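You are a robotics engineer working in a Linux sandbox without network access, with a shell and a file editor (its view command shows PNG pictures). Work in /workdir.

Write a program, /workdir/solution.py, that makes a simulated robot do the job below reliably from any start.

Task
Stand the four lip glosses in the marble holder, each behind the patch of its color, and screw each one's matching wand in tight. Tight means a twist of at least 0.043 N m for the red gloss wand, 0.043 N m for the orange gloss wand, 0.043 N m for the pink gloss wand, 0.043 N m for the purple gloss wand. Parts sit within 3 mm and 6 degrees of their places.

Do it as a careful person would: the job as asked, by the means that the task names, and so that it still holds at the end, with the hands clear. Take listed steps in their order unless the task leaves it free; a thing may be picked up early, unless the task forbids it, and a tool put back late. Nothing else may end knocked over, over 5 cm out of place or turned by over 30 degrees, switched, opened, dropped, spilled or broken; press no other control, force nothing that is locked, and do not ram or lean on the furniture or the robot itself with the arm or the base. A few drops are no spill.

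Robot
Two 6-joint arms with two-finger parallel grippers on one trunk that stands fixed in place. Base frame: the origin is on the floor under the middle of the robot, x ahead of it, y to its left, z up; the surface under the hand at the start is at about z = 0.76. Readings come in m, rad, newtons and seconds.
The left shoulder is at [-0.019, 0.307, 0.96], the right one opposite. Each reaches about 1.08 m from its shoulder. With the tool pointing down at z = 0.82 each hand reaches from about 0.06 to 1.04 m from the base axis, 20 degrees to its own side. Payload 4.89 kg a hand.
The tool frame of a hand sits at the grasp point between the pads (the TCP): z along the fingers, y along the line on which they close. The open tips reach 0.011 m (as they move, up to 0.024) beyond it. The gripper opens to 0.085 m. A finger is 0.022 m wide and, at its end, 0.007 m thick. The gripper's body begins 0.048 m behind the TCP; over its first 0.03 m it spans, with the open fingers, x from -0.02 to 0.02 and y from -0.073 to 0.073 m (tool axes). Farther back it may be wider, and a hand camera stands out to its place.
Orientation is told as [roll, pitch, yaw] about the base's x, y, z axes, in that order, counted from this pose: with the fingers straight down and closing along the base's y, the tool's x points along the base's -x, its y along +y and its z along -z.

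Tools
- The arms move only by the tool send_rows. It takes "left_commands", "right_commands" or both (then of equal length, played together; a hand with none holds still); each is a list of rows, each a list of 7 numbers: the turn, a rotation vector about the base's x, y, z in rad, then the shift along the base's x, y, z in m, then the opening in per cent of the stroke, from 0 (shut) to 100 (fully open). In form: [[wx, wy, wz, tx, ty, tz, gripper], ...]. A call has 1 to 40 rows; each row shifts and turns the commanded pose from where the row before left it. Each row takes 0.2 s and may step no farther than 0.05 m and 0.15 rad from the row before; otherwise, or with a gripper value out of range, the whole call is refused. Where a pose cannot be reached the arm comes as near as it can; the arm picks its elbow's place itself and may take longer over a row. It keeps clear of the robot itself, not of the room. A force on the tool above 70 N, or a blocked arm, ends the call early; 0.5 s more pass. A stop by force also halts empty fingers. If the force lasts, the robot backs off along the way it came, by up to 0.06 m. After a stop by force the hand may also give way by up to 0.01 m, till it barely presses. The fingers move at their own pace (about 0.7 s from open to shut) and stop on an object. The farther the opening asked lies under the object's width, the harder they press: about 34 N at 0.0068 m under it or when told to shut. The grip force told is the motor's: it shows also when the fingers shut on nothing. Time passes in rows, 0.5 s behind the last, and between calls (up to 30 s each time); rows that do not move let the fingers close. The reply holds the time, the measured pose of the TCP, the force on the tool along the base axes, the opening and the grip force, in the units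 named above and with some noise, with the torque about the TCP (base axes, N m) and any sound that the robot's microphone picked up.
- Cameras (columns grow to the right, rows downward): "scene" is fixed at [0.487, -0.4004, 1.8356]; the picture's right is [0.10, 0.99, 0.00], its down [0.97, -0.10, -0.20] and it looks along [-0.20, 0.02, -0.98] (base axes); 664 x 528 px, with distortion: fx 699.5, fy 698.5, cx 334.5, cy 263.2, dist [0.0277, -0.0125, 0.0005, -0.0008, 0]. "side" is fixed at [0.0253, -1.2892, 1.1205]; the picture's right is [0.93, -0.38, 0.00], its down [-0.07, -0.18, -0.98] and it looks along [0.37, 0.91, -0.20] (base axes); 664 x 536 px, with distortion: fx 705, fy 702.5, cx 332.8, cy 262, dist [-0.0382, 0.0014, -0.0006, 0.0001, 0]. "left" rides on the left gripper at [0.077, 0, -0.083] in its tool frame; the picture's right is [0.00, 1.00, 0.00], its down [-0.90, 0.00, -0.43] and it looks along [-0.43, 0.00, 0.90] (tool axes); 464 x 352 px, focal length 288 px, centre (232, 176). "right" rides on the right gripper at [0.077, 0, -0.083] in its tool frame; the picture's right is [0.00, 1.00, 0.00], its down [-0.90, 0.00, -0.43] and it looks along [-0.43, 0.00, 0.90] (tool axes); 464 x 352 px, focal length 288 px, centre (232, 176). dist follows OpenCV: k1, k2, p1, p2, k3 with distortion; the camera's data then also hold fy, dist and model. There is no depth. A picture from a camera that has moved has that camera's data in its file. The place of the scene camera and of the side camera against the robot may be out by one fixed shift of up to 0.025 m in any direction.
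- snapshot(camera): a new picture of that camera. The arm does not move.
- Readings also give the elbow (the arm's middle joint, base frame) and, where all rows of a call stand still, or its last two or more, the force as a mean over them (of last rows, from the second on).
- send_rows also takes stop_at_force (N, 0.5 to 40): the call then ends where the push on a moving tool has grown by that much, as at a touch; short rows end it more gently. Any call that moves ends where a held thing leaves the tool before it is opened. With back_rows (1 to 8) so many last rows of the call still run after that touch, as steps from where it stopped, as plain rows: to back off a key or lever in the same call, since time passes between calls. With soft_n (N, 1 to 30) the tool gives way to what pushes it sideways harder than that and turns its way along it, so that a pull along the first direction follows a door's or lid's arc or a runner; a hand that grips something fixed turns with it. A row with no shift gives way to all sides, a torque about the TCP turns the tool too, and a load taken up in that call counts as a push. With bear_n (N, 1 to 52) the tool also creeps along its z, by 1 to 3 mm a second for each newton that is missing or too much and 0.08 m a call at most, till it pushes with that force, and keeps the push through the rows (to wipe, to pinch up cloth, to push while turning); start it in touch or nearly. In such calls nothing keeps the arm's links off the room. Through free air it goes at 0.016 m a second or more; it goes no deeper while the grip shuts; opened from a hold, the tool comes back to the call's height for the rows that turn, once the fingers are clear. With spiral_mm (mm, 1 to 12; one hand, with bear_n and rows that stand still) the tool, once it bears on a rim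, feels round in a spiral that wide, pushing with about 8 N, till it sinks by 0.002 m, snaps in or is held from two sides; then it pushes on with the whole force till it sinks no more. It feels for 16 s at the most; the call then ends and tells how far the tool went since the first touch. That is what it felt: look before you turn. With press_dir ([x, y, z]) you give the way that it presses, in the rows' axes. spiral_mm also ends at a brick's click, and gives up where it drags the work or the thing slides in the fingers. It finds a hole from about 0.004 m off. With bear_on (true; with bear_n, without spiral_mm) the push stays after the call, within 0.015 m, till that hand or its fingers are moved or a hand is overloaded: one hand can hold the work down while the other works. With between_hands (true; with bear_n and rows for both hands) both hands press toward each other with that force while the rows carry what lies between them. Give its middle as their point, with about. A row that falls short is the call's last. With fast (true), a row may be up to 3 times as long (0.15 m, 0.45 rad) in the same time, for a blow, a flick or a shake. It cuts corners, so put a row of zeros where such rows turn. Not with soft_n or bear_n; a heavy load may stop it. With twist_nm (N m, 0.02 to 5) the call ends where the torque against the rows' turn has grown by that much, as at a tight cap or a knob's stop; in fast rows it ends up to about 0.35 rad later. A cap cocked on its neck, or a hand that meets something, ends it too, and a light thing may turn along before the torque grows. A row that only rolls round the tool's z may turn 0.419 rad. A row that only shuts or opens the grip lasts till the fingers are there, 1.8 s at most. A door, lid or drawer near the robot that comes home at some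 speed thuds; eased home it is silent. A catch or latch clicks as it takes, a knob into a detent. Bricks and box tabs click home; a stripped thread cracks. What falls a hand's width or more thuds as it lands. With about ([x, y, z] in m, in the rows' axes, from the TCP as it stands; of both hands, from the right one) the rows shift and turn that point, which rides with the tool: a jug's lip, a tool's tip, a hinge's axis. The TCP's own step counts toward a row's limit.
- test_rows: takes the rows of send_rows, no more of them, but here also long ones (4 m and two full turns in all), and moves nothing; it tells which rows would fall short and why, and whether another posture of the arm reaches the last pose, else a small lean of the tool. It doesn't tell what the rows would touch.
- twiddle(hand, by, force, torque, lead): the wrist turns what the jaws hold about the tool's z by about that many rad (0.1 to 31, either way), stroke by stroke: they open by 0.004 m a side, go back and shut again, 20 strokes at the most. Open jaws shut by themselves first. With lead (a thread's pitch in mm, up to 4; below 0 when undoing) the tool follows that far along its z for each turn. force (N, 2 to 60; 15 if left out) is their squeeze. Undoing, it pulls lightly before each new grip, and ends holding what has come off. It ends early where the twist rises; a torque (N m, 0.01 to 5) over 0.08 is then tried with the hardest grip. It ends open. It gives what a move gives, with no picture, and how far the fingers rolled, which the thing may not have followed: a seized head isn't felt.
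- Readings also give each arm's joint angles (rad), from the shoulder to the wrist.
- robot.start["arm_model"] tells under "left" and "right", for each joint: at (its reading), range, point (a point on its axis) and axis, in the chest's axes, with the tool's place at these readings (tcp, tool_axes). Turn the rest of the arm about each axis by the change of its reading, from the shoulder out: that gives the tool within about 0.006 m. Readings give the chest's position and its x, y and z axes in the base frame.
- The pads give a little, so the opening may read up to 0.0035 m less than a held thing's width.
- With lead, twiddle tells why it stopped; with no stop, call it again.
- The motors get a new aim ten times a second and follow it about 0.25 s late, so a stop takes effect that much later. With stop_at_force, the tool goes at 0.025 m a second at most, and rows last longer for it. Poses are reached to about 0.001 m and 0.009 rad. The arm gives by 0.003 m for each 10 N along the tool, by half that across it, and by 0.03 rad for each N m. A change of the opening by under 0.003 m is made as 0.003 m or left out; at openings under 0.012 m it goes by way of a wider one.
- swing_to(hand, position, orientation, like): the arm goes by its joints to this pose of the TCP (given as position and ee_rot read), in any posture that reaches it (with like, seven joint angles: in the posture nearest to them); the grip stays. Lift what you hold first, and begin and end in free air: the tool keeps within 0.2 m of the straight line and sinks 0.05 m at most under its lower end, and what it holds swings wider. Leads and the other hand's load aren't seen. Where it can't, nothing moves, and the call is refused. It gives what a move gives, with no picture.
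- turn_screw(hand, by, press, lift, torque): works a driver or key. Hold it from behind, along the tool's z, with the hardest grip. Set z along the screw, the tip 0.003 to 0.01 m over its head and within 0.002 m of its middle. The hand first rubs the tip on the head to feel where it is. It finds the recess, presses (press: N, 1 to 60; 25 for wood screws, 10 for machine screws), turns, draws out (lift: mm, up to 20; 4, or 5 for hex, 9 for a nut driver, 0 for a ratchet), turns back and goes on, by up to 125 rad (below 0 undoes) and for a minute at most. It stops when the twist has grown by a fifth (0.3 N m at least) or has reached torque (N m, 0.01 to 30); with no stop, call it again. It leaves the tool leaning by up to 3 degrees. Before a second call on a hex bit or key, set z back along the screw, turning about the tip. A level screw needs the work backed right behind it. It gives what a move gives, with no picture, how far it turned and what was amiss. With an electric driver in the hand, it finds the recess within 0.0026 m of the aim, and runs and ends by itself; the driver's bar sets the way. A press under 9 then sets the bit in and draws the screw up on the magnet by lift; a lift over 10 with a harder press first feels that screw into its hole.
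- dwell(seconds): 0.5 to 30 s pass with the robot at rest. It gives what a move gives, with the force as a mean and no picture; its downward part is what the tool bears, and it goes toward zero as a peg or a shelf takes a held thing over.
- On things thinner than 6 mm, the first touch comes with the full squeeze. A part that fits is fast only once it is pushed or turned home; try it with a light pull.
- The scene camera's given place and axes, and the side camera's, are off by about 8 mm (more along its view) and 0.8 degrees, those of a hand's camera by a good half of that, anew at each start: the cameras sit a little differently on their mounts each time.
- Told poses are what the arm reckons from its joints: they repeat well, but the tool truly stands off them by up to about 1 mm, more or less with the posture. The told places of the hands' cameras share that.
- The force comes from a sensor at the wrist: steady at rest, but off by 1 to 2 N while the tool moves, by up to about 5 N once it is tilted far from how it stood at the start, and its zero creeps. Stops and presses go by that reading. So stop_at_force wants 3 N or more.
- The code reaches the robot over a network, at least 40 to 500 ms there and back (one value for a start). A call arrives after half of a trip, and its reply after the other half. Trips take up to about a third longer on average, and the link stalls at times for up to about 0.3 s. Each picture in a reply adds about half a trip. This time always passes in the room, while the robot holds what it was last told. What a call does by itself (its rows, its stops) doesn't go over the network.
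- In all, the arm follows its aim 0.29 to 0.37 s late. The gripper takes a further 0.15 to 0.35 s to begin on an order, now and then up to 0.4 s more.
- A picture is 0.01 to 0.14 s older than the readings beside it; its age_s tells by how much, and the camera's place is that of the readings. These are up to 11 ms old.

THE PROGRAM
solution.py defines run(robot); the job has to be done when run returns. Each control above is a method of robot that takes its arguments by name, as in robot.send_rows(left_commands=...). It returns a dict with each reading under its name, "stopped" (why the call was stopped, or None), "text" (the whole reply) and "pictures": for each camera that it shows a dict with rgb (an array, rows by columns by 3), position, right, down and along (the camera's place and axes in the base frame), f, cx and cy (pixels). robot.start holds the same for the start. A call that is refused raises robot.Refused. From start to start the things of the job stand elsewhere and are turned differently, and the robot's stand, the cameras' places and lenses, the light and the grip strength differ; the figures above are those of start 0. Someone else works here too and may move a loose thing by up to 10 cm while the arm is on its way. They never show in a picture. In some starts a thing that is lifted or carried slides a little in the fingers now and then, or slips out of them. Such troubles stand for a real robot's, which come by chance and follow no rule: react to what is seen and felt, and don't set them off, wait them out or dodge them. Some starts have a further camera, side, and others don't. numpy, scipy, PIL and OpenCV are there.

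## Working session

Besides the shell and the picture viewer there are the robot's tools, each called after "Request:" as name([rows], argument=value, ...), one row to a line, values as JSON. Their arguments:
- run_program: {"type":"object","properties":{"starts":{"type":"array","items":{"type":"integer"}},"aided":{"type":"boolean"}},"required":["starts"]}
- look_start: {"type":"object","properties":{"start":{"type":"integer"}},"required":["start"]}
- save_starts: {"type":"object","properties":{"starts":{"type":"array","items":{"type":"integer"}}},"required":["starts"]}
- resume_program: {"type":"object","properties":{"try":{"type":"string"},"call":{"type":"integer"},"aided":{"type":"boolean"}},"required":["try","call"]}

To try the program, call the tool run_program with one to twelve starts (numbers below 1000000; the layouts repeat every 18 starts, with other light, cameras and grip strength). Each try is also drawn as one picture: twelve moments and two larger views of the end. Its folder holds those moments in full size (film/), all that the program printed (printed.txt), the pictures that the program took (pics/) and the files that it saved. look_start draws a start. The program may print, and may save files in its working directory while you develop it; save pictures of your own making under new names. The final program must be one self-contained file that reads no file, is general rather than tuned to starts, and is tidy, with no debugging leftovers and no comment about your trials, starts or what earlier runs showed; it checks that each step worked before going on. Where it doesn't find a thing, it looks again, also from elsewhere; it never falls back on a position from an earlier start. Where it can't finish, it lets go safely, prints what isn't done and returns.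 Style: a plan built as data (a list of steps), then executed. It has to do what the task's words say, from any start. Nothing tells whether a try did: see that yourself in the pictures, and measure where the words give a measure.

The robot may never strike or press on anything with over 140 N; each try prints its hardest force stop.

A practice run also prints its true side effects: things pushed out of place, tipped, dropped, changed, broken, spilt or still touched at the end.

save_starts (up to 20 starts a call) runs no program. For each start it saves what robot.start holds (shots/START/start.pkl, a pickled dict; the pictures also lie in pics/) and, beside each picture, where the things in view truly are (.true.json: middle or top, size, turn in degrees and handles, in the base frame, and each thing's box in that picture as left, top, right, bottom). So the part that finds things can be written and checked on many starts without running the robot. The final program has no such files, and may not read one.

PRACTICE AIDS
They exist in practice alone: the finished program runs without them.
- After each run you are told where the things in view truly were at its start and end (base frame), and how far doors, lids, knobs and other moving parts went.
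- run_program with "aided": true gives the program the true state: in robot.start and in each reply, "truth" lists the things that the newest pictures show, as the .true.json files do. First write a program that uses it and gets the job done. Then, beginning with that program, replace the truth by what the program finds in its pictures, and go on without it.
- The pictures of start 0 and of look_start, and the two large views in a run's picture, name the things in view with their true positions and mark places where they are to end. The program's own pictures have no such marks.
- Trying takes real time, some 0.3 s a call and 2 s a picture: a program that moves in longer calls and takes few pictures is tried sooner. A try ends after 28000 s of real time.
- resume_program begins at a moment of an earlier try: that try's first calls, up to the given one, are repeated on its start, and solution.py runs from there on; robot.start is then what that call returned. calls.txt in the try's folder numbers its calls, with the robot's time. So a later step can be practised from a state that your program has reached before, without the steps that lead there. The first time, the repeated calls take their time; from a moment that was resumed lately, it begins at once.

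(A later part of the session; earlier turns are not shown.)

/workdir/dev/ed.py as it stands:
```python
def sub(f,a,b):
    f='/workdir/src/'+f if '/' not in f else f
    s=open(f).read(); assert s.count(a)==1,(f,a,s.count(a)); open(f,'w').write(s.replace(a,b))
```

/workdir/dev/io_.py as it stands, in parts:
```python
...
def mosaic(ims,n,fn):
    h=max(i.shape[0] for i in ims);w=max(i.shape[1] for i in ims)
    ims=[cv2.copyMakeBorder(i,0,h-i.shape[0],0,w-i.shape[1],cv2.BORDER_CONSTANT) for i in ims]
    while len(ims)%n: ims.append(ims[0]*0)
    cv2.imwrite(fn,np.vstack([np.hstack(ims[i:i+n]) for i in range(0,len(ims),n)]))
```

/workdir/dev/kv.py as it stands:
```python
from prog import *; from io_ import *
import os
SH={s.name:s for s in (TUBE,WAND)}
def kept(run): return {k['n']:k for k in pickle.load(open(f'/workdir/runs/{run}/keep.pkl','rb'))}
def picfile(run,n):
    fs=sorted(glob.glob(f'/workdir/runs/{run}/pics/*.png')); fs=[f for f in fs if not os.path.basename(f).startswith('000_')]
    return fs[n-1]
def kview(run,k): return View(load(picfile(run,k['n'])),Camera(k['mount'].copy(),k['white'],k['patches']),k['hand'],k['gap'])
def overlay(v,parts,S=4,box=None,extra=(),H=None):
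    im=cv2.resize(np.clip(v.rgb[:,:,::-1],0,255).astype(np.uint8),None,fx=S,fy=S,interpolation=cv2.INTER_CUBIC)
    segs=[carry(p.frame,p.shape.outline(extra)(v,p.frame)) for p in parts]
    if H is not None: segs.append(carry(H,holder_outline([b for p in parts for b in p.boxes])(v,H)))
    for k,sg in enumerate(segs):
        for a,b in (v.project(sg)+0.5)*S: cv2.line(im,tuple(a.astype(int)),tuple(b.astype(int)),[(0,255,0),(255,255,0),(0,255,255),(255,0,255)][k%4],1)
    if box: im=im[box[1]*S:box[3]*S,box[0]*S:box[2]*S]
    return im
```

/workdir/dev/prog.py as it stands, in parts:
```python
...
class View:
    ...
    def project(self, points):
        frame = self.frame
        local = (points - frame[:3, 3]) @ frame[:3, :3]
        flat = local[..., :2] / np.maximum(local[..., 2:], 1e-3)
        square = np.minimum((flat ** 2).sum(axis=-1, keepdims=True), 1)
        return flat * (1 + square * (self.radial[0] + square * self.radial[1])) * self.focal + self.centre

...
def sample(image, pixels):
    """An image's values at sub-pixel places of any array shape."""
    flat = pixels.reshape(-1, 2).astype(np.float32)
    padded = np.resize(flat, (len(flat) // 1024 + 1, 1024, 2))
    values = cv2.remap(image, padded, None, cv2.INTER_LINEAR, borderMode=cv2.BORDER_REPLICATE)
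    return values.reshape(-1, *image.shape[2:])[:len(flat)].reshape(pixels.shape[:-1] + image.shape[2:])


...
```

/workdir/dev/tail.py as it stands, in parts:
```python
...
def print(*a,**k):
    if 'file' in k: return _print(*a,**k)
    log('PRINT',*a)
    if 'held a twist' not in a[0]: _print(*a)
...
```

Request:
run_program(starts=[1,2], aided=true)

```text
start 1: the program ran to its end; ended at 2688 s after 1540 calls; force stops 0; side effects: none; picture: runs/015_start1/film.png
truly, at the start (base frame, m): red lip gloss middle [0.568, -0.245, 0.794], turned -155.0 degrees; orange lip gloss middle [0.499, -0.274, 0.794], turned 83.0 degrees; pink lip gloss middle [0.408, -0.183, 0.794], turned -147.0 degrees; purple lip gloss middle [0.362, -0.283, 0.794], turned -37.0 degrees; red gloss wand middle [0.478, -0.658, 0.808], turned -69.0 degrees; orange gloss wand middle [0.4, -0.688, 0.808], turned -69.0 degrees; pink gloss wand middle [0.518, -0.644, 0.808], turned -69.0 degrees; purple gloss wand middle [0.439, -0.673, 0.808], turned -69.0 degrees; wand block middle [0.459, -0.666, 0.786], turned -69.0 degrees; face cloth middle [0.742, -0.002, 0.763], its own corners [[0.599, 0.125, 0.764], [0.613, -0.134, 0.763], [0.876, -0.123, 0.763], [0.861, 0.136, 0.765]], 100% lying open
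truly, at the end (base frame, m): red lip gloss middle [0.504, -0.372, 0.805], turned 180.0 degrees; orange lip gloss middle [0.503, -0.417, 0.805], turned 90.0 degrees; pink lip gloss middle [0.503, -0.463, 0.805], turned -179.0 degrees; purple lip gloss middle [0.503, -0.509, 0.804], turned 0.0 degrees; red gloss wand middle [0.504, -0.372, 0.826], turned -70.0 degrees; orange gloss wand middle [0.362, -0.55, 0.77], turned 135.0 degrees; pink gloss wand middle [0.526, -0.564, 0.785], turned 144.0 degrees; purple gloss wand middle [0.503, -0.509, 0.831], turned -69.0 degrees; marble holder middle [0.49, -0.44, 0.778], turned -90.0 degrees; wand block middle [0.459, -0.666, 0.786], turned -69.0 degrees
truly, parts that move: silver hair clip arm turns from 0 (shut) to 24 (open) degrees: -0 at the start, -0 to -0 on the way, -0 at the end; gold hair clip arm turns from 0 (shut) to 24 (open) degrees: -0 at the start, -0 to -0 on the way, -0 at the end; mirror light knob turns from 0 (shut) to 120 (open) degrees: 0 at the start, 0 to 0 on the way, 0 at the end; mirror head turns from 0 (shut) to 180 (open) degrees: 0 at the start, 0 to 0 on the way, 0 at the end; palette lid turns from 0 (shut) to 135 (open) degrees: -0 at the start, -0 to -0 on the way, -0 at the end; black hair clip arm turns from 0 (shut) to 24 (open) degrees: -0 at the start, -0 to -0 on the way, -0 at the end
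 the lip gloss slipped out of the fingers.
Could not yet stand the pink lip gloss behind its patch: something is in the way of the pink lip gloss.
Could not yet stand the pink lip gloss behind its patch: the lip gloss slipped out of the fingers.
Could not yet put the red gloss wand into its lip gloss: the gloss wand slipped out of the fingers.
Could not yet put the orange gloss wand into its lip gloss: the gloss wand slipped out of the fingers.
Could not yet put the pink gloss wand into its lip gloss: the gloss wand slipped out of the fingers.
Could not yet put the purple gloss wand into its lip gloss: the gloss wand slipped out of the fingers.
Could not yet put the red gloss wand into its lip gloss: no picture shows the red gloss wand.
Could not yet put the orange gloss wand into its lip gloss: no picture shows the orange gloss wand.
Could not yet put the pink gloss wand into its lip gloss: the gloss wand is not where it was seen.
Could not yet put the purple gloss wand into its lip gloss: no picture shows the purple gloss wand.
Could not yet put the orange gloss wand into its lip gloss: no picture shows the orange gloss wand.
Could not yet put the pink gloss wand into its lip gloss: the gloss wand is not where it was seen.
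Could not yet put the purple gloss wand into its lip gloss: no picture shows the purple gloss wand.
Could not yet put the orange gloss wand into its lip gloss: no picture shows the orange gloss wand.
Could not yet put the pink gloss wand into its lip gloss: the gloss wand is not where it was seen.
Could not yet put the purple gloss wand into its lip gloss: no picture shows the purple gloss wand.
Could not yet put the orange gloss wand into its lip gloss: no picture shows the orange gloss wand.
Could not yet put the pink gloss wand into its lip gloss: the gloss wand is not where it was seen.
Could not yet put the purple gloss wand into its lip gloss: no picture shows the purple gloss wand.
Could not yet put the orange gloss wand into its lip gloss: no picture shows the orange gloss wand.
Could not yet put the pink gloss wand into its lip gloss: the gloss wand is not where it was seen.
Could not yet put the purple gloss wand into its lip gloss: no picture shows the purple gloss wand.
Not done: put the orange gloss wand into its lip gloss; screw the orange gloss wand in tight; put the pink gloss wand into its lip gloss; screw the pink gloss wand in tight; put the purple gloss wand into its lip gloss; screw the purple gloss wand in tight.

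start 2: the program ran to its end; ended at 792 s after 322 calls; force stops 0; side effects: none; picture: runs/015_start2/film.png
truly, at the start (base frame, m): red lip gloss middle [0.717, 0.237, 0.794], turned 133.0 degrees; orange lip gloss middle [0.531, 0.147, 0.794], turned -83.0 degrees; pink lip gloss middle [0.614, 0.178, 0.794], turned -82.0 degrees; purple lip gloss middle [0.672, 0.2, 0.794], turned 8.0 degrees; red gloss wand middle [0.867, -0.111, 0.808], turned -55.0 degrees; orange gloss wand middle [0.799, -0.16, 0.808], turned -55.0 degrees; pink gloss wand middle [0.902, -0.087, 0.808], turned -55.0 degrees; purple gloss wand middle [0.833, -0.136, 0.808], turned -55.0 degrees; wand block middle [0.85, -0.124, 0.786], turned -55.0 degrees; brush washing bowl middle [0.806, 0.396, 0.786], turned -45.0 degrees; face cloth middle [0.631, 0.559, 0.763], its own corners [[0.441, 0.547, 0.764], [0.635, 0.374, 0.763], [0.812, 0.568, 0.763], [0.619, 0.741, 0.765]], 100% lying open; marble holder middle [0.764, 0.071, 0.778], turned -45.0 degrees; silver hair clip arm middle [0.971, 0.385, 0.84], turned to -0.0 degrees (shut 0.0, open 24.0); hair clip middle [0.972, 0.385, 0.838], turned -51.0 degrees; gold hair clip arm middle [0.986, 0.4, 0.84], turned to -0.0 degrees (shut 0.0, open 24.0); hair clip middle [0.986, 0.4, 0.838], turned -43.0 degrees
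truly, at the end (base frame, m): red lip gloss middle [0.724, 0.129, 0.805], turned 135.0 degrees; orange lip gloss middle [0.757, 0.097, 0.804], turned 44.0 degrees; pink lip gloss middle [0.79, 0.064, 0.804], turned -46.0 degrees; purple lip gloss middle [0.822, 0.032, 0.804], turned 44.0 degrees; red gloss wand middle [0.724, 0.129, 0.826], turned -101.0 degrees; orange gloss wand middle [0.757, 0.097, 0.826], turned -121.0 degrees; pink gloss wand middle [0.79, 0.064, 0.826], turned -38.0 degrees; purple gloss wand middle [0.822, 0.032, 0.826], turned -31.0 degrees; face cloth middle [0.631, 0.559, 0.763], its own corners [[0.441, 0.547, 0.764], [0.635, 0.374, 0.763], [0.812, 0.568, 0.763], [0.619, 0.741, 0.765]], 100% lying open
truly, parts that move: silver hair clip arm turns from 0 (shut) to 24 (open) degrees: -0 at the start, -0 to -0 on the way, -0 at the end; gold hair clip arm turns from 0 (shut) to 24 (open) degrees: -0 at the start, -0 to -0 on the way, -0 at the end; mirror light knob turns from 0 (shut) to 120 (open) degrees: 0 at the start, 0 to 0 on the way, 0 at the end
Could not yet stand the orange lip gloss behind its patch: the lip gloss slipped out of the fingers.
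Could not yet put the red gloss wand into its lip gloss: the gloss wand slipped out of the fingers.
Could not yet put the orange gloss wand into its lip gloss: the gloss wand slipped out of the fingers.
Could not yet put the pink gloss wand into its lip gloss: the gloss wand slipped out of the fingers.
Could not yet put the purple gloss wand into its lip gloss: the gloss wand slipped out of the fingers.
All steps are done.
```

```bash
cd /workdir; grep -h "DROP\|located\|TROUBLE\|set aside\|transfer" runs/015_start2/log.txt | cut -c1-230 | sed 's/^\[ *[0-9.]* /[/' | tail -42
```

```text
[#19 c38] located lU* [0.7172, 0.2361, 0.7905] s0.81 m1.15 red+0.94 axis [-0. -0.  1.] TRUE ([0.717, 0.237, 0.794], 0) uv [ 0.085  0.152 -0.002]
[#19 c38] transfer ('right', 0.3, 'lean', -0.3, [0.0, 0.0, 60.0], 17.5, 36.5, 0.0, 0.0) 0.0s
[#23 c53] located lU* [0.531, 0.146, 0.7904] s0.74 m1.11 orange+0.51 axis [-0. -0.  1.] TRUE ([0.531, 0.147, 0.794], 0) uv [-0.11   0.219 -0.002]
[#23 c53] transfer ('right', 0.06, 'lean', 0.0, [0.0, 0.0, 60.0], 17.5, 36.5, 0.05, 0.01) 0.0s
[#24 c58] @@@@ DROP lip gloss orange at [0.725 0.103 0.915] foot 0.855
[#24 c59] !!!! TROUBLE the lip gloss slipped out of the fingers
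[#28 c69] located lU* [0.6133, 0.176, 0.7914] s0.78 m1.25 pink+0.44 axis [-0.  0.  1.] TRUE ([0.614, 0.178, 0.794], 0) uv [-0.029  0.182 -0.002]
[#28 c69] transfer ('right', 0.05, 'lean', 0.0, [0.0, 0.0, 60.0], 17.5, 36.5, 0.05, 0.0) 0.0s
[#32 c84] located lU* [0.6718, 0.1985, 0.7905] s0.74 m1.09 purple+0.55 axis [-0. -0.  1.] TRUE ([0.672, 0.2, 0.794], 0) uv [ 0.027  0.157 -0.002]
[#32 c84] transfer ('right', 0.21, 'lean', -0.15, [0.0, 0.0, 60.0], 17.5, 36.5, 0.05, 0.01) 0.0s
[#36 c99] located lL* [0.7466, 0.0418, 0.8048] s0.83 m1.21 orange+0.95 axis [-0.25 -0.97  0.  ] TRUE ([0.746, 0.039, 0.805], 90) uv [-0.034 -0.01   0.009]
[#36 c99] transfer ('right', 0.24, 'lean', -0.7, [-16.8, 0.0, 60.0], 17.5, 36.5, 0.24, 0.0) 0.0s
[#51 c138] located gU* [0.8671, -0.1129, 0.8288] s0.76 m1.22 red+0.98 axis [ 0. -0.  1.] TRUE ([0.867, -0.111, 0.808], 0) uv [-0.054 -0.201  0.012]
[#51 c138] transfer ('right', 0.0, 'lean', 0.0, [0.0, 0.0, 71.0], 19.2, 38.2, 0.0, 0.0) 0.0s
[#52 c143] @@@@ DROP gloss wand red at [0.796 0.008 0.93 ] foot 0.859
[#52 c144] !!!! TROUBLE the gloss wand slipped out of the fingers
[#56 c154] located gU* [0.7985, -0.1615, 0.8281] s0.66 m1.13 orange+0.82 axis [-0.  0.  1.] TRUE ([0.799, -0.16, 0.808], 0) uv [-0.137 -0.188  0.012]
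[#56 c154] transfer ('right', 0.0, 'lean', 0.0, [0.0, 0.0, 71.0], 19.2, 38.2, 0.0, 0.0) 0.0s
[#57 c159] @@@@ DROP gloss wand orange at [0.758 0.096 0.93 ] foot 0.859
[#57 c160] !!!! TROUBLE the gloss wand slipped out of the fingers
[#65 c178] located gU* [0.901, -0.0885, 0.8296] s0.76 m1.23 pink+0.56 axis [ 0. -0.  1.] TRUE ([0.902, -0.087, 0.808], 0) uv [-0.012 -0.209  0.012]
[#65 c178] transfer ('right', 0.19, 'lean', -0.15, [0.0, 0.0, 71.0], 19.2, 38.2, 0.0, 0.04) 0.0s
[#67 c186] @@@@ DROP gloss wand pink at [0.79  0.064 0.935] foot 0.864
[#67 c187] !!!! TROUBLE the gloss wand slipped out of the fingers
[#71 c197] located gU* [0.8325, -0.1373, 0.829] s0.82 m1.24 purple+0.85 axis [-0. -0.  1.] TRUE ([0.833, -0.136, 0.808], 0) uv [-0.095 -0.195  0.012]
[#71 c197] transfer ('right', 0.19, 'lean', -0.15, [0.0, 0.0, 71.0], 19.2, 38.2, 0.0, 0.04) 0.1s
[#73 c204] @@@@ DROP gloss wand purple at [0.822 0.032 0.951] foot 0.881
[#73 c205] !!!! TROUBLE the gloss wand slipped out of the fingers
[#81 c223] located gL* [0.5998, -0.0066, 0.7703] s0.77 m1.26 red+0.81 axis [-0.45  0.89  0.  ] TRUE ([0.61, -0.024, 0.77], 90) uv [-0.175  0.042 -0.026]
[#81 c223] transfer ('right', 0.13, 'lean', -0.7, [-15.9, 0.0, 71.0], 19.2, 38.2, 0.13, 0.0) 0.0s
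[#86 c251] located gU* [0.7578, 0.1011, 0.8524] s0.59 m0.81 orange+0.73 axis [-0.  0.  1.] TRUE ([0.757, 0.098, 0.834], 6) uv [0.016 0.025 0.038]
[#86 c251] transfer ('right', 0.13, 'lean', 0.0, [0.0, 0.0, 71.0], 19.2, 38.2, 0.06, 0.06) 0.0s
[#92 c280] located gU* [0.7897, 0.0639, 0.8514] s0.77 m0.87 pink+0.59 axis [0. 0. 1.] TRUE ([0.79, 0.065, 0.831], 0) uv [ 0.016 -0.022  0.035]
[#93 c292] located gU* [0.8219, 0.0303, 0.8515] s0.87 m0.99 purple+0.83 axis [-0.  0.  1.] TRUE ([0.822, 0.032, 0.831], 0) uv [ 0.016 -0.068  0.035]
```

```bash
cd /workdir; grep -h "DROP\|located\|TROUBLE\|set aside" runs/015_start1/log.txt | cut -c1-200 | sed 's/^\[ *[0-9.]* /[/' | head -44
```

```text
[#19 c38] located lU* [0.568, -0.2475, 0.7915] s0.74 m1.21 red+0.72 axis [-0.  0.  1.] TRUE ([0.568, -0.245, 0.794], 0) uv [ 0.079  0.197 -0.003]
[#21 c46] @@@@ DROP lip gloss red at [ 0.503 -0.373  0.878] foot 0.818
[#21 c47] !!!! TROUBLE the lip gloss slipped out of the fingers
[#27 c61] located lU* [0.4991, -0.2766, 0.7925] s0.78 m1.19 orange+0.33 axis [-0.  0.  1.] TRUE ([0.499, -0.274, 0.794], 0) uv [ 0.01   0.169 -0.003]
[#28 c66] @@@@ DROP lip gloss orange at [ 0.504 -0.42   0.917] foot 0.856
[#28 c67] !!!! TROUBLE the lip gloss slipped out of the fingers
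[#34 c81] located lU* [0.4081, -0.1844, 0.7911] s0.76 m1.11 pink+0.48 axis [0. 0. 1.] TRUE ([0.408, -0.183, 0.794], 0) uv [-0.081  0.26  -0.003]
[#34 c81] !!!! TROUBLE something is in the way of the pink lip gloss
[#34 c83] located lU* [0.3617, -0.2846, 0.7925] s0.68 m1.03 purple+0.60 axis [-0.  0.  1.] TRUE ([0.362, -0.283, 0.794], 0) uv [-0.127  0.16  -0.003]
[#38 c98] located lU* [0.5044, -0.3727, 0.8016] s0.73 m1.13 red+0.69 axis [-0.  0.  1.] TRUE ([0.504, -0.371, 0.805], 0) uv [0.015 0.071 0.008]
[#38 c98] located lL* [0.5039, -0.4465, 0.8053] s0.85 m1.30 orange+0.86 axis [ 0.01 -1.    0.  ] TRUE ([0.504, -0.449, 0.805], 90) uv [ 0.015 -0.007  0.008]
[#45 c121] located lU* [0.4081, -0.1844, 0.7911] s0.76 m1.11 pink+0.48 axis [0. 0. 1.] TRUE ([0.408, -0.183, 0.794], 0) uv [-0.082  0.26  -0.003]
[#46 c126] @@@@ DROP lip gloss pink at [ 0.444 -0.29   0.916] foot 0.856
[#46 c127] !!!! TROUBLE the lip gloss slipped out of the fingers
[#52 c141] located lU* [0.4441, -0.2885, 0.7909] s0.75 m1.13 pink+0.15 axis [-0. -0.  1.] TRUE ([0.444, -0.287, 0.795], 0) uv [-0.046  0.156 -0.002]
[#64 c172] located gU* [0.4785, -0.6604, 0.8294] s0.76 m1.19 red+1.00 axis [0. 0. 1.] TRUE ([0.478, -0.658, 0.808], 0) uv [-0.012 -0.216  0.011]
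[#66 c180] @@@@ DROP gloss wand red at [ 0.504 -0.372  0.922] foot 0.851
[#66 c181] !!!! TROUBLE the gloss wand slipped out of the fingers
[#100 c251] located gU* [0.3995, -0.6899, 0.8293] s0.73 m1.14 orange+0.72 axis [0. 0. 1.] TRUE ([0.4, -0.688, 0.808], 0) uv [-0.091 -0.245  0.011]
[#101 c256] @@@@ DROP gloss wand orange at [ 0.413 -0.656  0.93 ] foot 0.859
[#101 c257] !!!! TROUBLE the gloss wand slipped out of the fingers
[#135 c327] located gU* [0.5175, -0.6457, 0.8297] s0.72 m1.17 pink+0.64 axis [0. 0. 1.] TRUE ([0.518, -0.644, 0.808], 0) uv [ 0.027 -0.201  0.011]
[#136 c332] @@@@ DROP gloss wand pink at [ 0.51  -0.538  0.924] foot 0.853
[#136 c333] !!!! TROUBLE the gloss wand slipped out of the fingers
[#178 c419] located gU* [0.4386, -0.6755, 0.83] s0.73 m1.19 purple+0.89 axis [-0.  0.  1.] TRUE ([0.439, -0.673, 0.808], 0) uv [-0.052 -0.23   0.011]
[#180 c427] @@@@ DROP gloss wand purple at [ 0.504 -0.511  0.917] foot 0.846
[#180 c428] !!!! TROUBLE the gloss wand slipped out of the fingers
[#216 c502] !!!! TROUBLE no picture shows the red gloss wand
[#254 c580] located gL* [0.4791, -0.5891, 0.7705] s0.74 m1.11 orange+0.38 axis [0.69 0.72 0.01] TRUE ([0.465, -0.602, 0.77], 90) uv [-0.025 -0.16  -0.027]
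[#254 c580] == set aside
[#257 c593] !!!! TROUBLE no picture shows the orange gloss wand
[#293 c667] located gL* [0.537, -0.5835, 0.7719] s0.46 m0.88 pink+0.61 axis [ 0.28 -0.96 -0.  ] TRUE ([0.526, -0.564, 0.785], 116) uv [ 0.036 -0.122 -0.012]
[#293 c667] == set aside
[#294 c669] !!!! TROUBLE the gloss wand is not where it was seen
[#330 c743] !!!! TROUBLE no picture shows the purple gloss wand
[#362 c809] located gU* [0.5041, -0.3728, 0.8523] s0.80 m0.89 red+0.99 axis [-0. -0.  1.] TRUE ([0.504, -0.371, 0.831], 0) uv [0.015 0.071 0.034]
[#363 c821] !!!! TROUBLE no picture shows the orange gloss wand
[#391 c879] located gL* [0.5368, -0.5833, 0.7724] s0.45 m0.88 pink+0.51 axis [ 0.28 -0.96 -0.  ] TRUE ([0.526, -0.564, 0.785], 116) uv [ 0.036 -0.122 -0.012]
[#391 c879] == set aside
[#392 c881] !!!! TROUBLE the gloss wand is not where it was seen
[#422 c943] !!!! TROUBLE no picture shows the purple gloss wand
[#450 c1001] !!!! TROUBLE no picture shows the orange gloss wand
[#480 c1063] located gL* [0.5365, -0.5823, 0.7725] s0.46 m0.90 pink+0.52 axis [ 0.29 -0.96 -0.  ] TRUE ([0.526, -0.564, 0.785], 116) uv [ 0.036 -0.122 -0.012]
[#480 c1063] == set aside
```

```bash
cd /workdir; sed -n '/#66 c181.*TROUBLE/,/#84 /p' runs/015_start1/log.txt | cut -c1-130 | sed 's/^\[ *[0-9.]* /[/' | head -34; sed -n '/#254 c580.*located/,/#272 /p' runs/015_start1/log.txt | cut -c1-150 | sed 's/^\[ *[0-9.]* /[/' | head -44; grep -n "def mosaic" -A8 dev/*.py | head -12
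```

```text
[#66 c181] !!!! TROUBLE the gloss wand slipped out of the fingers
[#66 c181] PRINT Could not yet put the red gloss wand into its lip gloss: the gloss wand slipped out of the fingers.
[#66 c183] ==== bring gloss wand orange
[#68 c187] observe [ 0.504 -0.372  0.797] 0.22 0.3s
[#68 c187]        gU [0.504, -0.3734, 0.853] s0.84 m0.99 red+0.88
[#68 c187]        lU [0.5013, -0.459, 0.8273] s0.49 m0.65 pink+0.33
[#70 c191] observe [ 0.504 -0.373  0.853] 0.07 0.6s
[#72 c195] observe [ 0.57  -0.442  0.797] 0.22 0.8s
[#72 c195]        gU* [0.5175, -0.6457, 0.8297] s0.72 m1.17 pink+0.64
[#72 c195]        gU [0.5036, -0.3737, 0.8529] s0.85 m1.15 red+0.86
[#72 c195]        lU [0.5028, -0.4725, 0.827] s0.52 m0.71 pink+0.43
[#74 c199] observe [ 0.504 -0.374  0.853] 0.07 0.5s
[#76 c203] observe [ 0.569 -0.262  0.797] 0.22 0.1s
[#76 c203]        gU [0.5047, -0.3737, 0.8532] s0.84 m0.95 red+0.85
[#78 c207] observe [ 0.505 -0.374  0.853] 0.07 0.4s
[#80 c211] observe [ 0.35  -0.443  0.797] 0.22 1.0s
[#80 c211]        lU [0.5028, -0.4725, 0.827] s0.52 m0.71 pink+0.43
[#80 c211]        gU [0.5038, -0.3725, 0.8529] s0.81 m1.18 red+0.68
[#82 c215] observe [ 0.504 -0.372  0.853] 0.07 0.5s
[#84 c219] observe [ 0.349 -0.263  0.797] 0.22 0.5s
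[#254 c580] located gL* [0.4791, -0.5891, 0.7705] s0.74 m1.11 orange+0.38 axis [0.69 0.72 0.01] TRUE ([0.465, -0.602, 0.77], 90) uv [-0.025 -0.
[#254 c580] transfer None 0.0s
[#254 c580] == set aside
[#254 c580] transfer ('right', 0.69, 'lean', 1.57, [25.3, -0.0, 59.0], 34.0, 53.0, 0.07, 0.13) 0.4s
[#254 c580] transfer None 0.0s
[#254 c580] transfer ('right', 0.63, 'lean', 1.57, [25.3, -0.0, 59.0], 34.0, 53.0, 0.07, 0.06) 0.3s
[#254 c580] transfer None 0.0s
[#254 c580] transfer ('right', 0.79, 'lean', 1.57, [15.8, 0.0, 69.6], 19.2, 28.2, 0.52, 0.17) 0.3s
[#254 c580] transfer ('right', 0.3, 'lean', -0.7, [-15.9, 0.0, 71.0], 19.2, 38.2, 0.24, 0.06) 0.0s
[#255 c582]    refit gloss wand 0.75 [-0.5, -0.6, -0.0]
[#255 c587]     send_rows right [0.341, -0.5717, 0.7875] [-0.4, -0.8, -0.5] 0.0192 stopped in row 18 (right hand): touch
[#257 c593] observe [ 0.349 -0.564  0.772] 0.07 0.0s
[#257 c593] !!!! TROUBLE no picture shows the orange gloss wand
[#257 c593] PRINT Could not yet put the orange gloss wand into its lip gloss: no picture shows the orange gloss wand.
[#257 c595] ==== bring gloss wand pink
[#259 c599] observe [ 0.35  -0.564  0.797] 0.22 0.8s
[#259 c599]        lU [0.2741, -0.3644, 0.7914] s0.41 m0.60 orange+0.31
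[#259 c599]        gL* [0.537, -0.5835, 0.7719] s0.46 m0.88 pink+0.61
[#259 c599]        lU [0.273, -0.6225, 0.7912] s0.44 m0.61 orange+0.28
[#259 c599]        lU [0.5028, -0.4724, 0.8268] s0.56 m0.74 pink+0.37
[#259 c599]        gU [0.5034, -0.5111, 0.8531] s0.70 m0.97 purple+0.38
[#261 c603] observe [ 0.503 -0.511  0.853] 0.07 1.1s
[#263 c607] observe [ 0.35  -0.623  0.797] 0.22 1.0s
[#263 c607]        gL* [0.537, -0.5835, 0.7719] s0.46 m0.88 pink+0.61
[#263 c607]        lU [0.273, -0.6225, 0.7912] s0.44 m0.61 orange+0.28
[#263 c607]        lU [0.5028, -0.4724, 0.8268] s0.56 m0.74 pink+0.37
[#263 c607]        gU [0.5036, -0.5107, 0.8526] s0.78 m1.12 purple+0.87
[#263 c607]        lU [0.2728, -0.4925, 0.7914] s0.41 m0.61 orange+0.29
[#265 c611] observe [ 0.504 -0.511  0.853] 0.07 1.0s
[#267 c615] observe [ 0.349 -0.443  0.797] 0.22 1.2s
[#267 c615]        lU [0.2741, -0.3644, 0.7914] s0.41 m0.60 orange+0.31
[#267 c615]        lU [0.273, -0.6225, 0.7912] s0.44 m0.61 orange+0.28
[#267 c615]        lU [0.5028, -0.4724, 0.8268] s0.56 m0.74 pink+0.37
[#267 c615]        lU [0.2728, -0.4925, 0.7914] s0.41 m0.61 orange+0.29
[#267 c615]        gU [0.5039, -0.3724, 0.8528] s0.83 m1.21 red+0.65
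[#269 c619] observe [ 0.504 -0.372  0.853] 0.07 0.6s
[#271 c623] observe [ 0.57  -0.622  0.797] 0.22 0.9s
[#271 c623]        gL* [0.537, -0.5835, 0.7719] s0.46 m0.88 pink+0.61
[#271 c623]        lU [0.5028, -0.4724, 0.8268] s0.56 m0.74 pink+0.37
[#273 c627] observe [ 0.351 -0.803  0.797] 0.22 0.4s
[#273 c627]        lU [0.273, -0.6225, 0.7912] s0.44 m0.61 orange+0.28
[#275 c631] observe [ 0.569 -0.442  0.797] 0.22 1.3s
[#275 c631]        gL* [0.537, -0.5835, 0.7719] s0.46 m0.88 pink+0.61
[#275 c631]        gU [0.5039, -0.3731, 0.8525] s0.61 m0.87 red+0.85
dev/io_.py:11:def mosaic(ims,n,fn):
dev/io_.py-12-    h=max(i.shape[0] for i in ims);w=max(i.shape[1] for i in ims)
dev/io_.py-13-    ims=[cv2.copyMakeBorder(i,0,h-i.shape[0],0,w-i.shape[1],cv2.BORDER_CONSTANT) for i in ims]
dev/io_.py-14-    while len(ims)%n: ims.append(ims[0]*0)
dev/io_.py-15-    cv2.imwrite(fn,np.vstack([np.hstack(ims[i:i+n]) for i in range(0,len(ims),n)]))
```

```bash
cd /workdir/dev; python3 - <<'EOF'
from kv import *
R='015_start1'; K=kept(R)
ims=[]
for n in (69,70,256,257,258,293):
    v=kview(R,K[n]); ims.append(overlay(v,[],S=1))
mosaic(ims,3,'/tmp/a.png')
EOF
```

```text
(no output)
```

View /tmp/a.png

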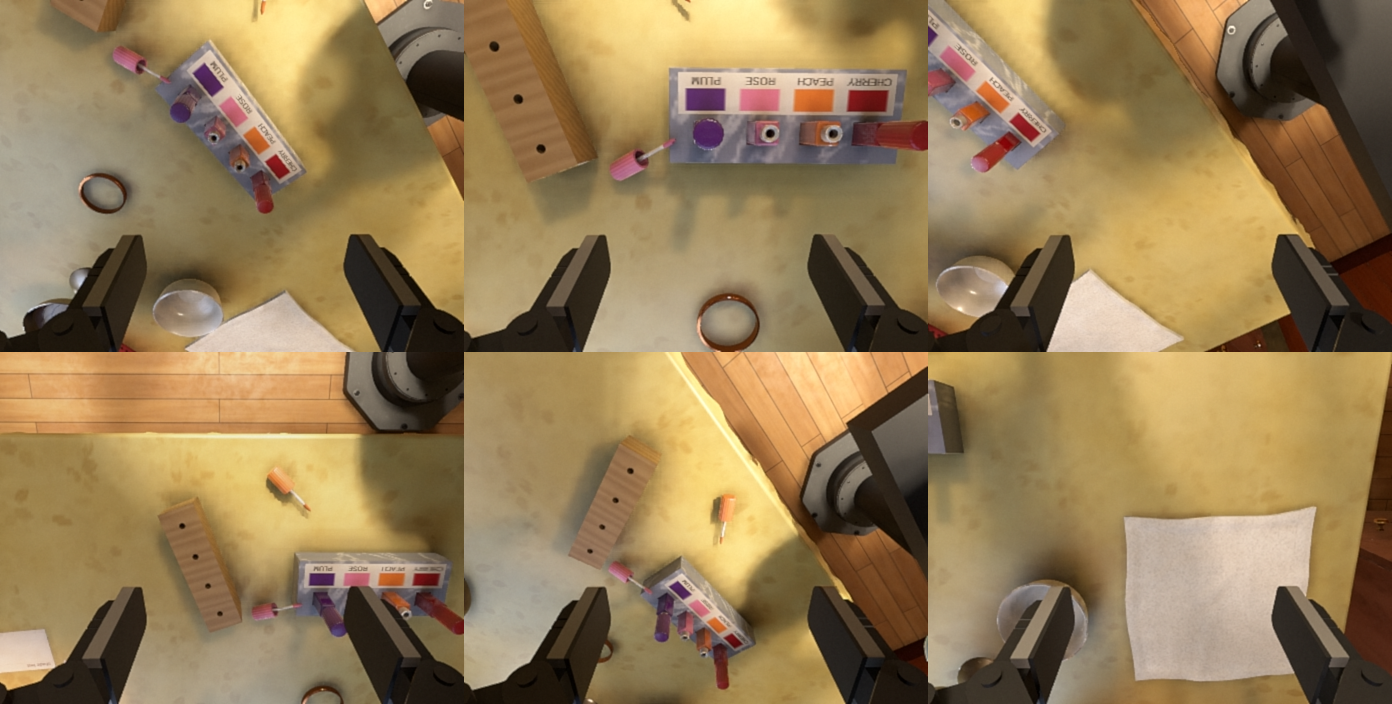

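```bash
cd /workdir/dev; python3 - <<'EOF'
from ed import sub
sub('/workdir/dev/kv.py',"fs=sorted(glob.glob(f'/workdir/runs/{run}/pics/*.png'));","fs=sorted(glob.glob(f'/workdir/runs/{run}/pics/*.png'),key=lambda f:int(os.path.basename(f).split('_')[0]));")
EOF
python3 - <<'EOF'
from kv import *
R='015_start1'; K=kept(R)
ims=[];ts=[]
for n in (69,70,256,257,258,259):
    v=kview(R,K[n]); ims.append(overlay(v,[],S=1)); ts.append(cv2.cvtColor((v.tint*255).astype(np.uint8),cv2.COLOR_GRAY2BGR))
    if n>200:
        p=v.project(np.array([0.349,-0.564,0.775])); print(n,p,sample(v.rgb,p[None]),sample(v.hue,p[None]),sample(v.rgb,p[None]+30),sample(v.hue,p[None]+30),v.camera.white,v.camera.patches[1])
mosaic(ims[:3]+ts[:3]+ims[3:]+ts[3:],3,'/tmp/a.png')
EOF
```

```text
256 [240.13351451 135.19523718] [[255.      194.07031 123.74219]] [[ 0.18194574 -0.33811912]] [[253.98438 244.53125 209.89844]] [[-0.04561302 -0.05850774]] [230.53467 209.35986 188.44531] [223.01562  119.083984  47.856445]
257 [241.00982604 134.95623583] [[253.      188.03125 116.03125]] [[ 0.1935648  -0.35186204]] [[188.1875  170.28125 139.5    ]] [[-0.00306069 -0.08128414]] [230.53467 209.35986 188.44531] [223.01562  119.083984  47.856445]
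258 [236.64815211 129.72708475] [[254.81543 194.75879 122.69629]] [[ 0.16726342 -0.3423831 ]] [[255.      223.65039 138.96289]] [[ 0.03862229 -0.3580158 ]] [230.53467 209.35986 188.44531] [223.01562  119.083984  47.856445]
259 [237.36960204 126.98865088] [[248.625 180.5   112.5  ]] [[ 0.21818405 -0.3513236 ]] [[243.625 215.    130.625]] [[ 0.02760476 -0.37629712]] [230.53467 209.35986 188.44531] [223.01562  119.083984  47.856445]
```

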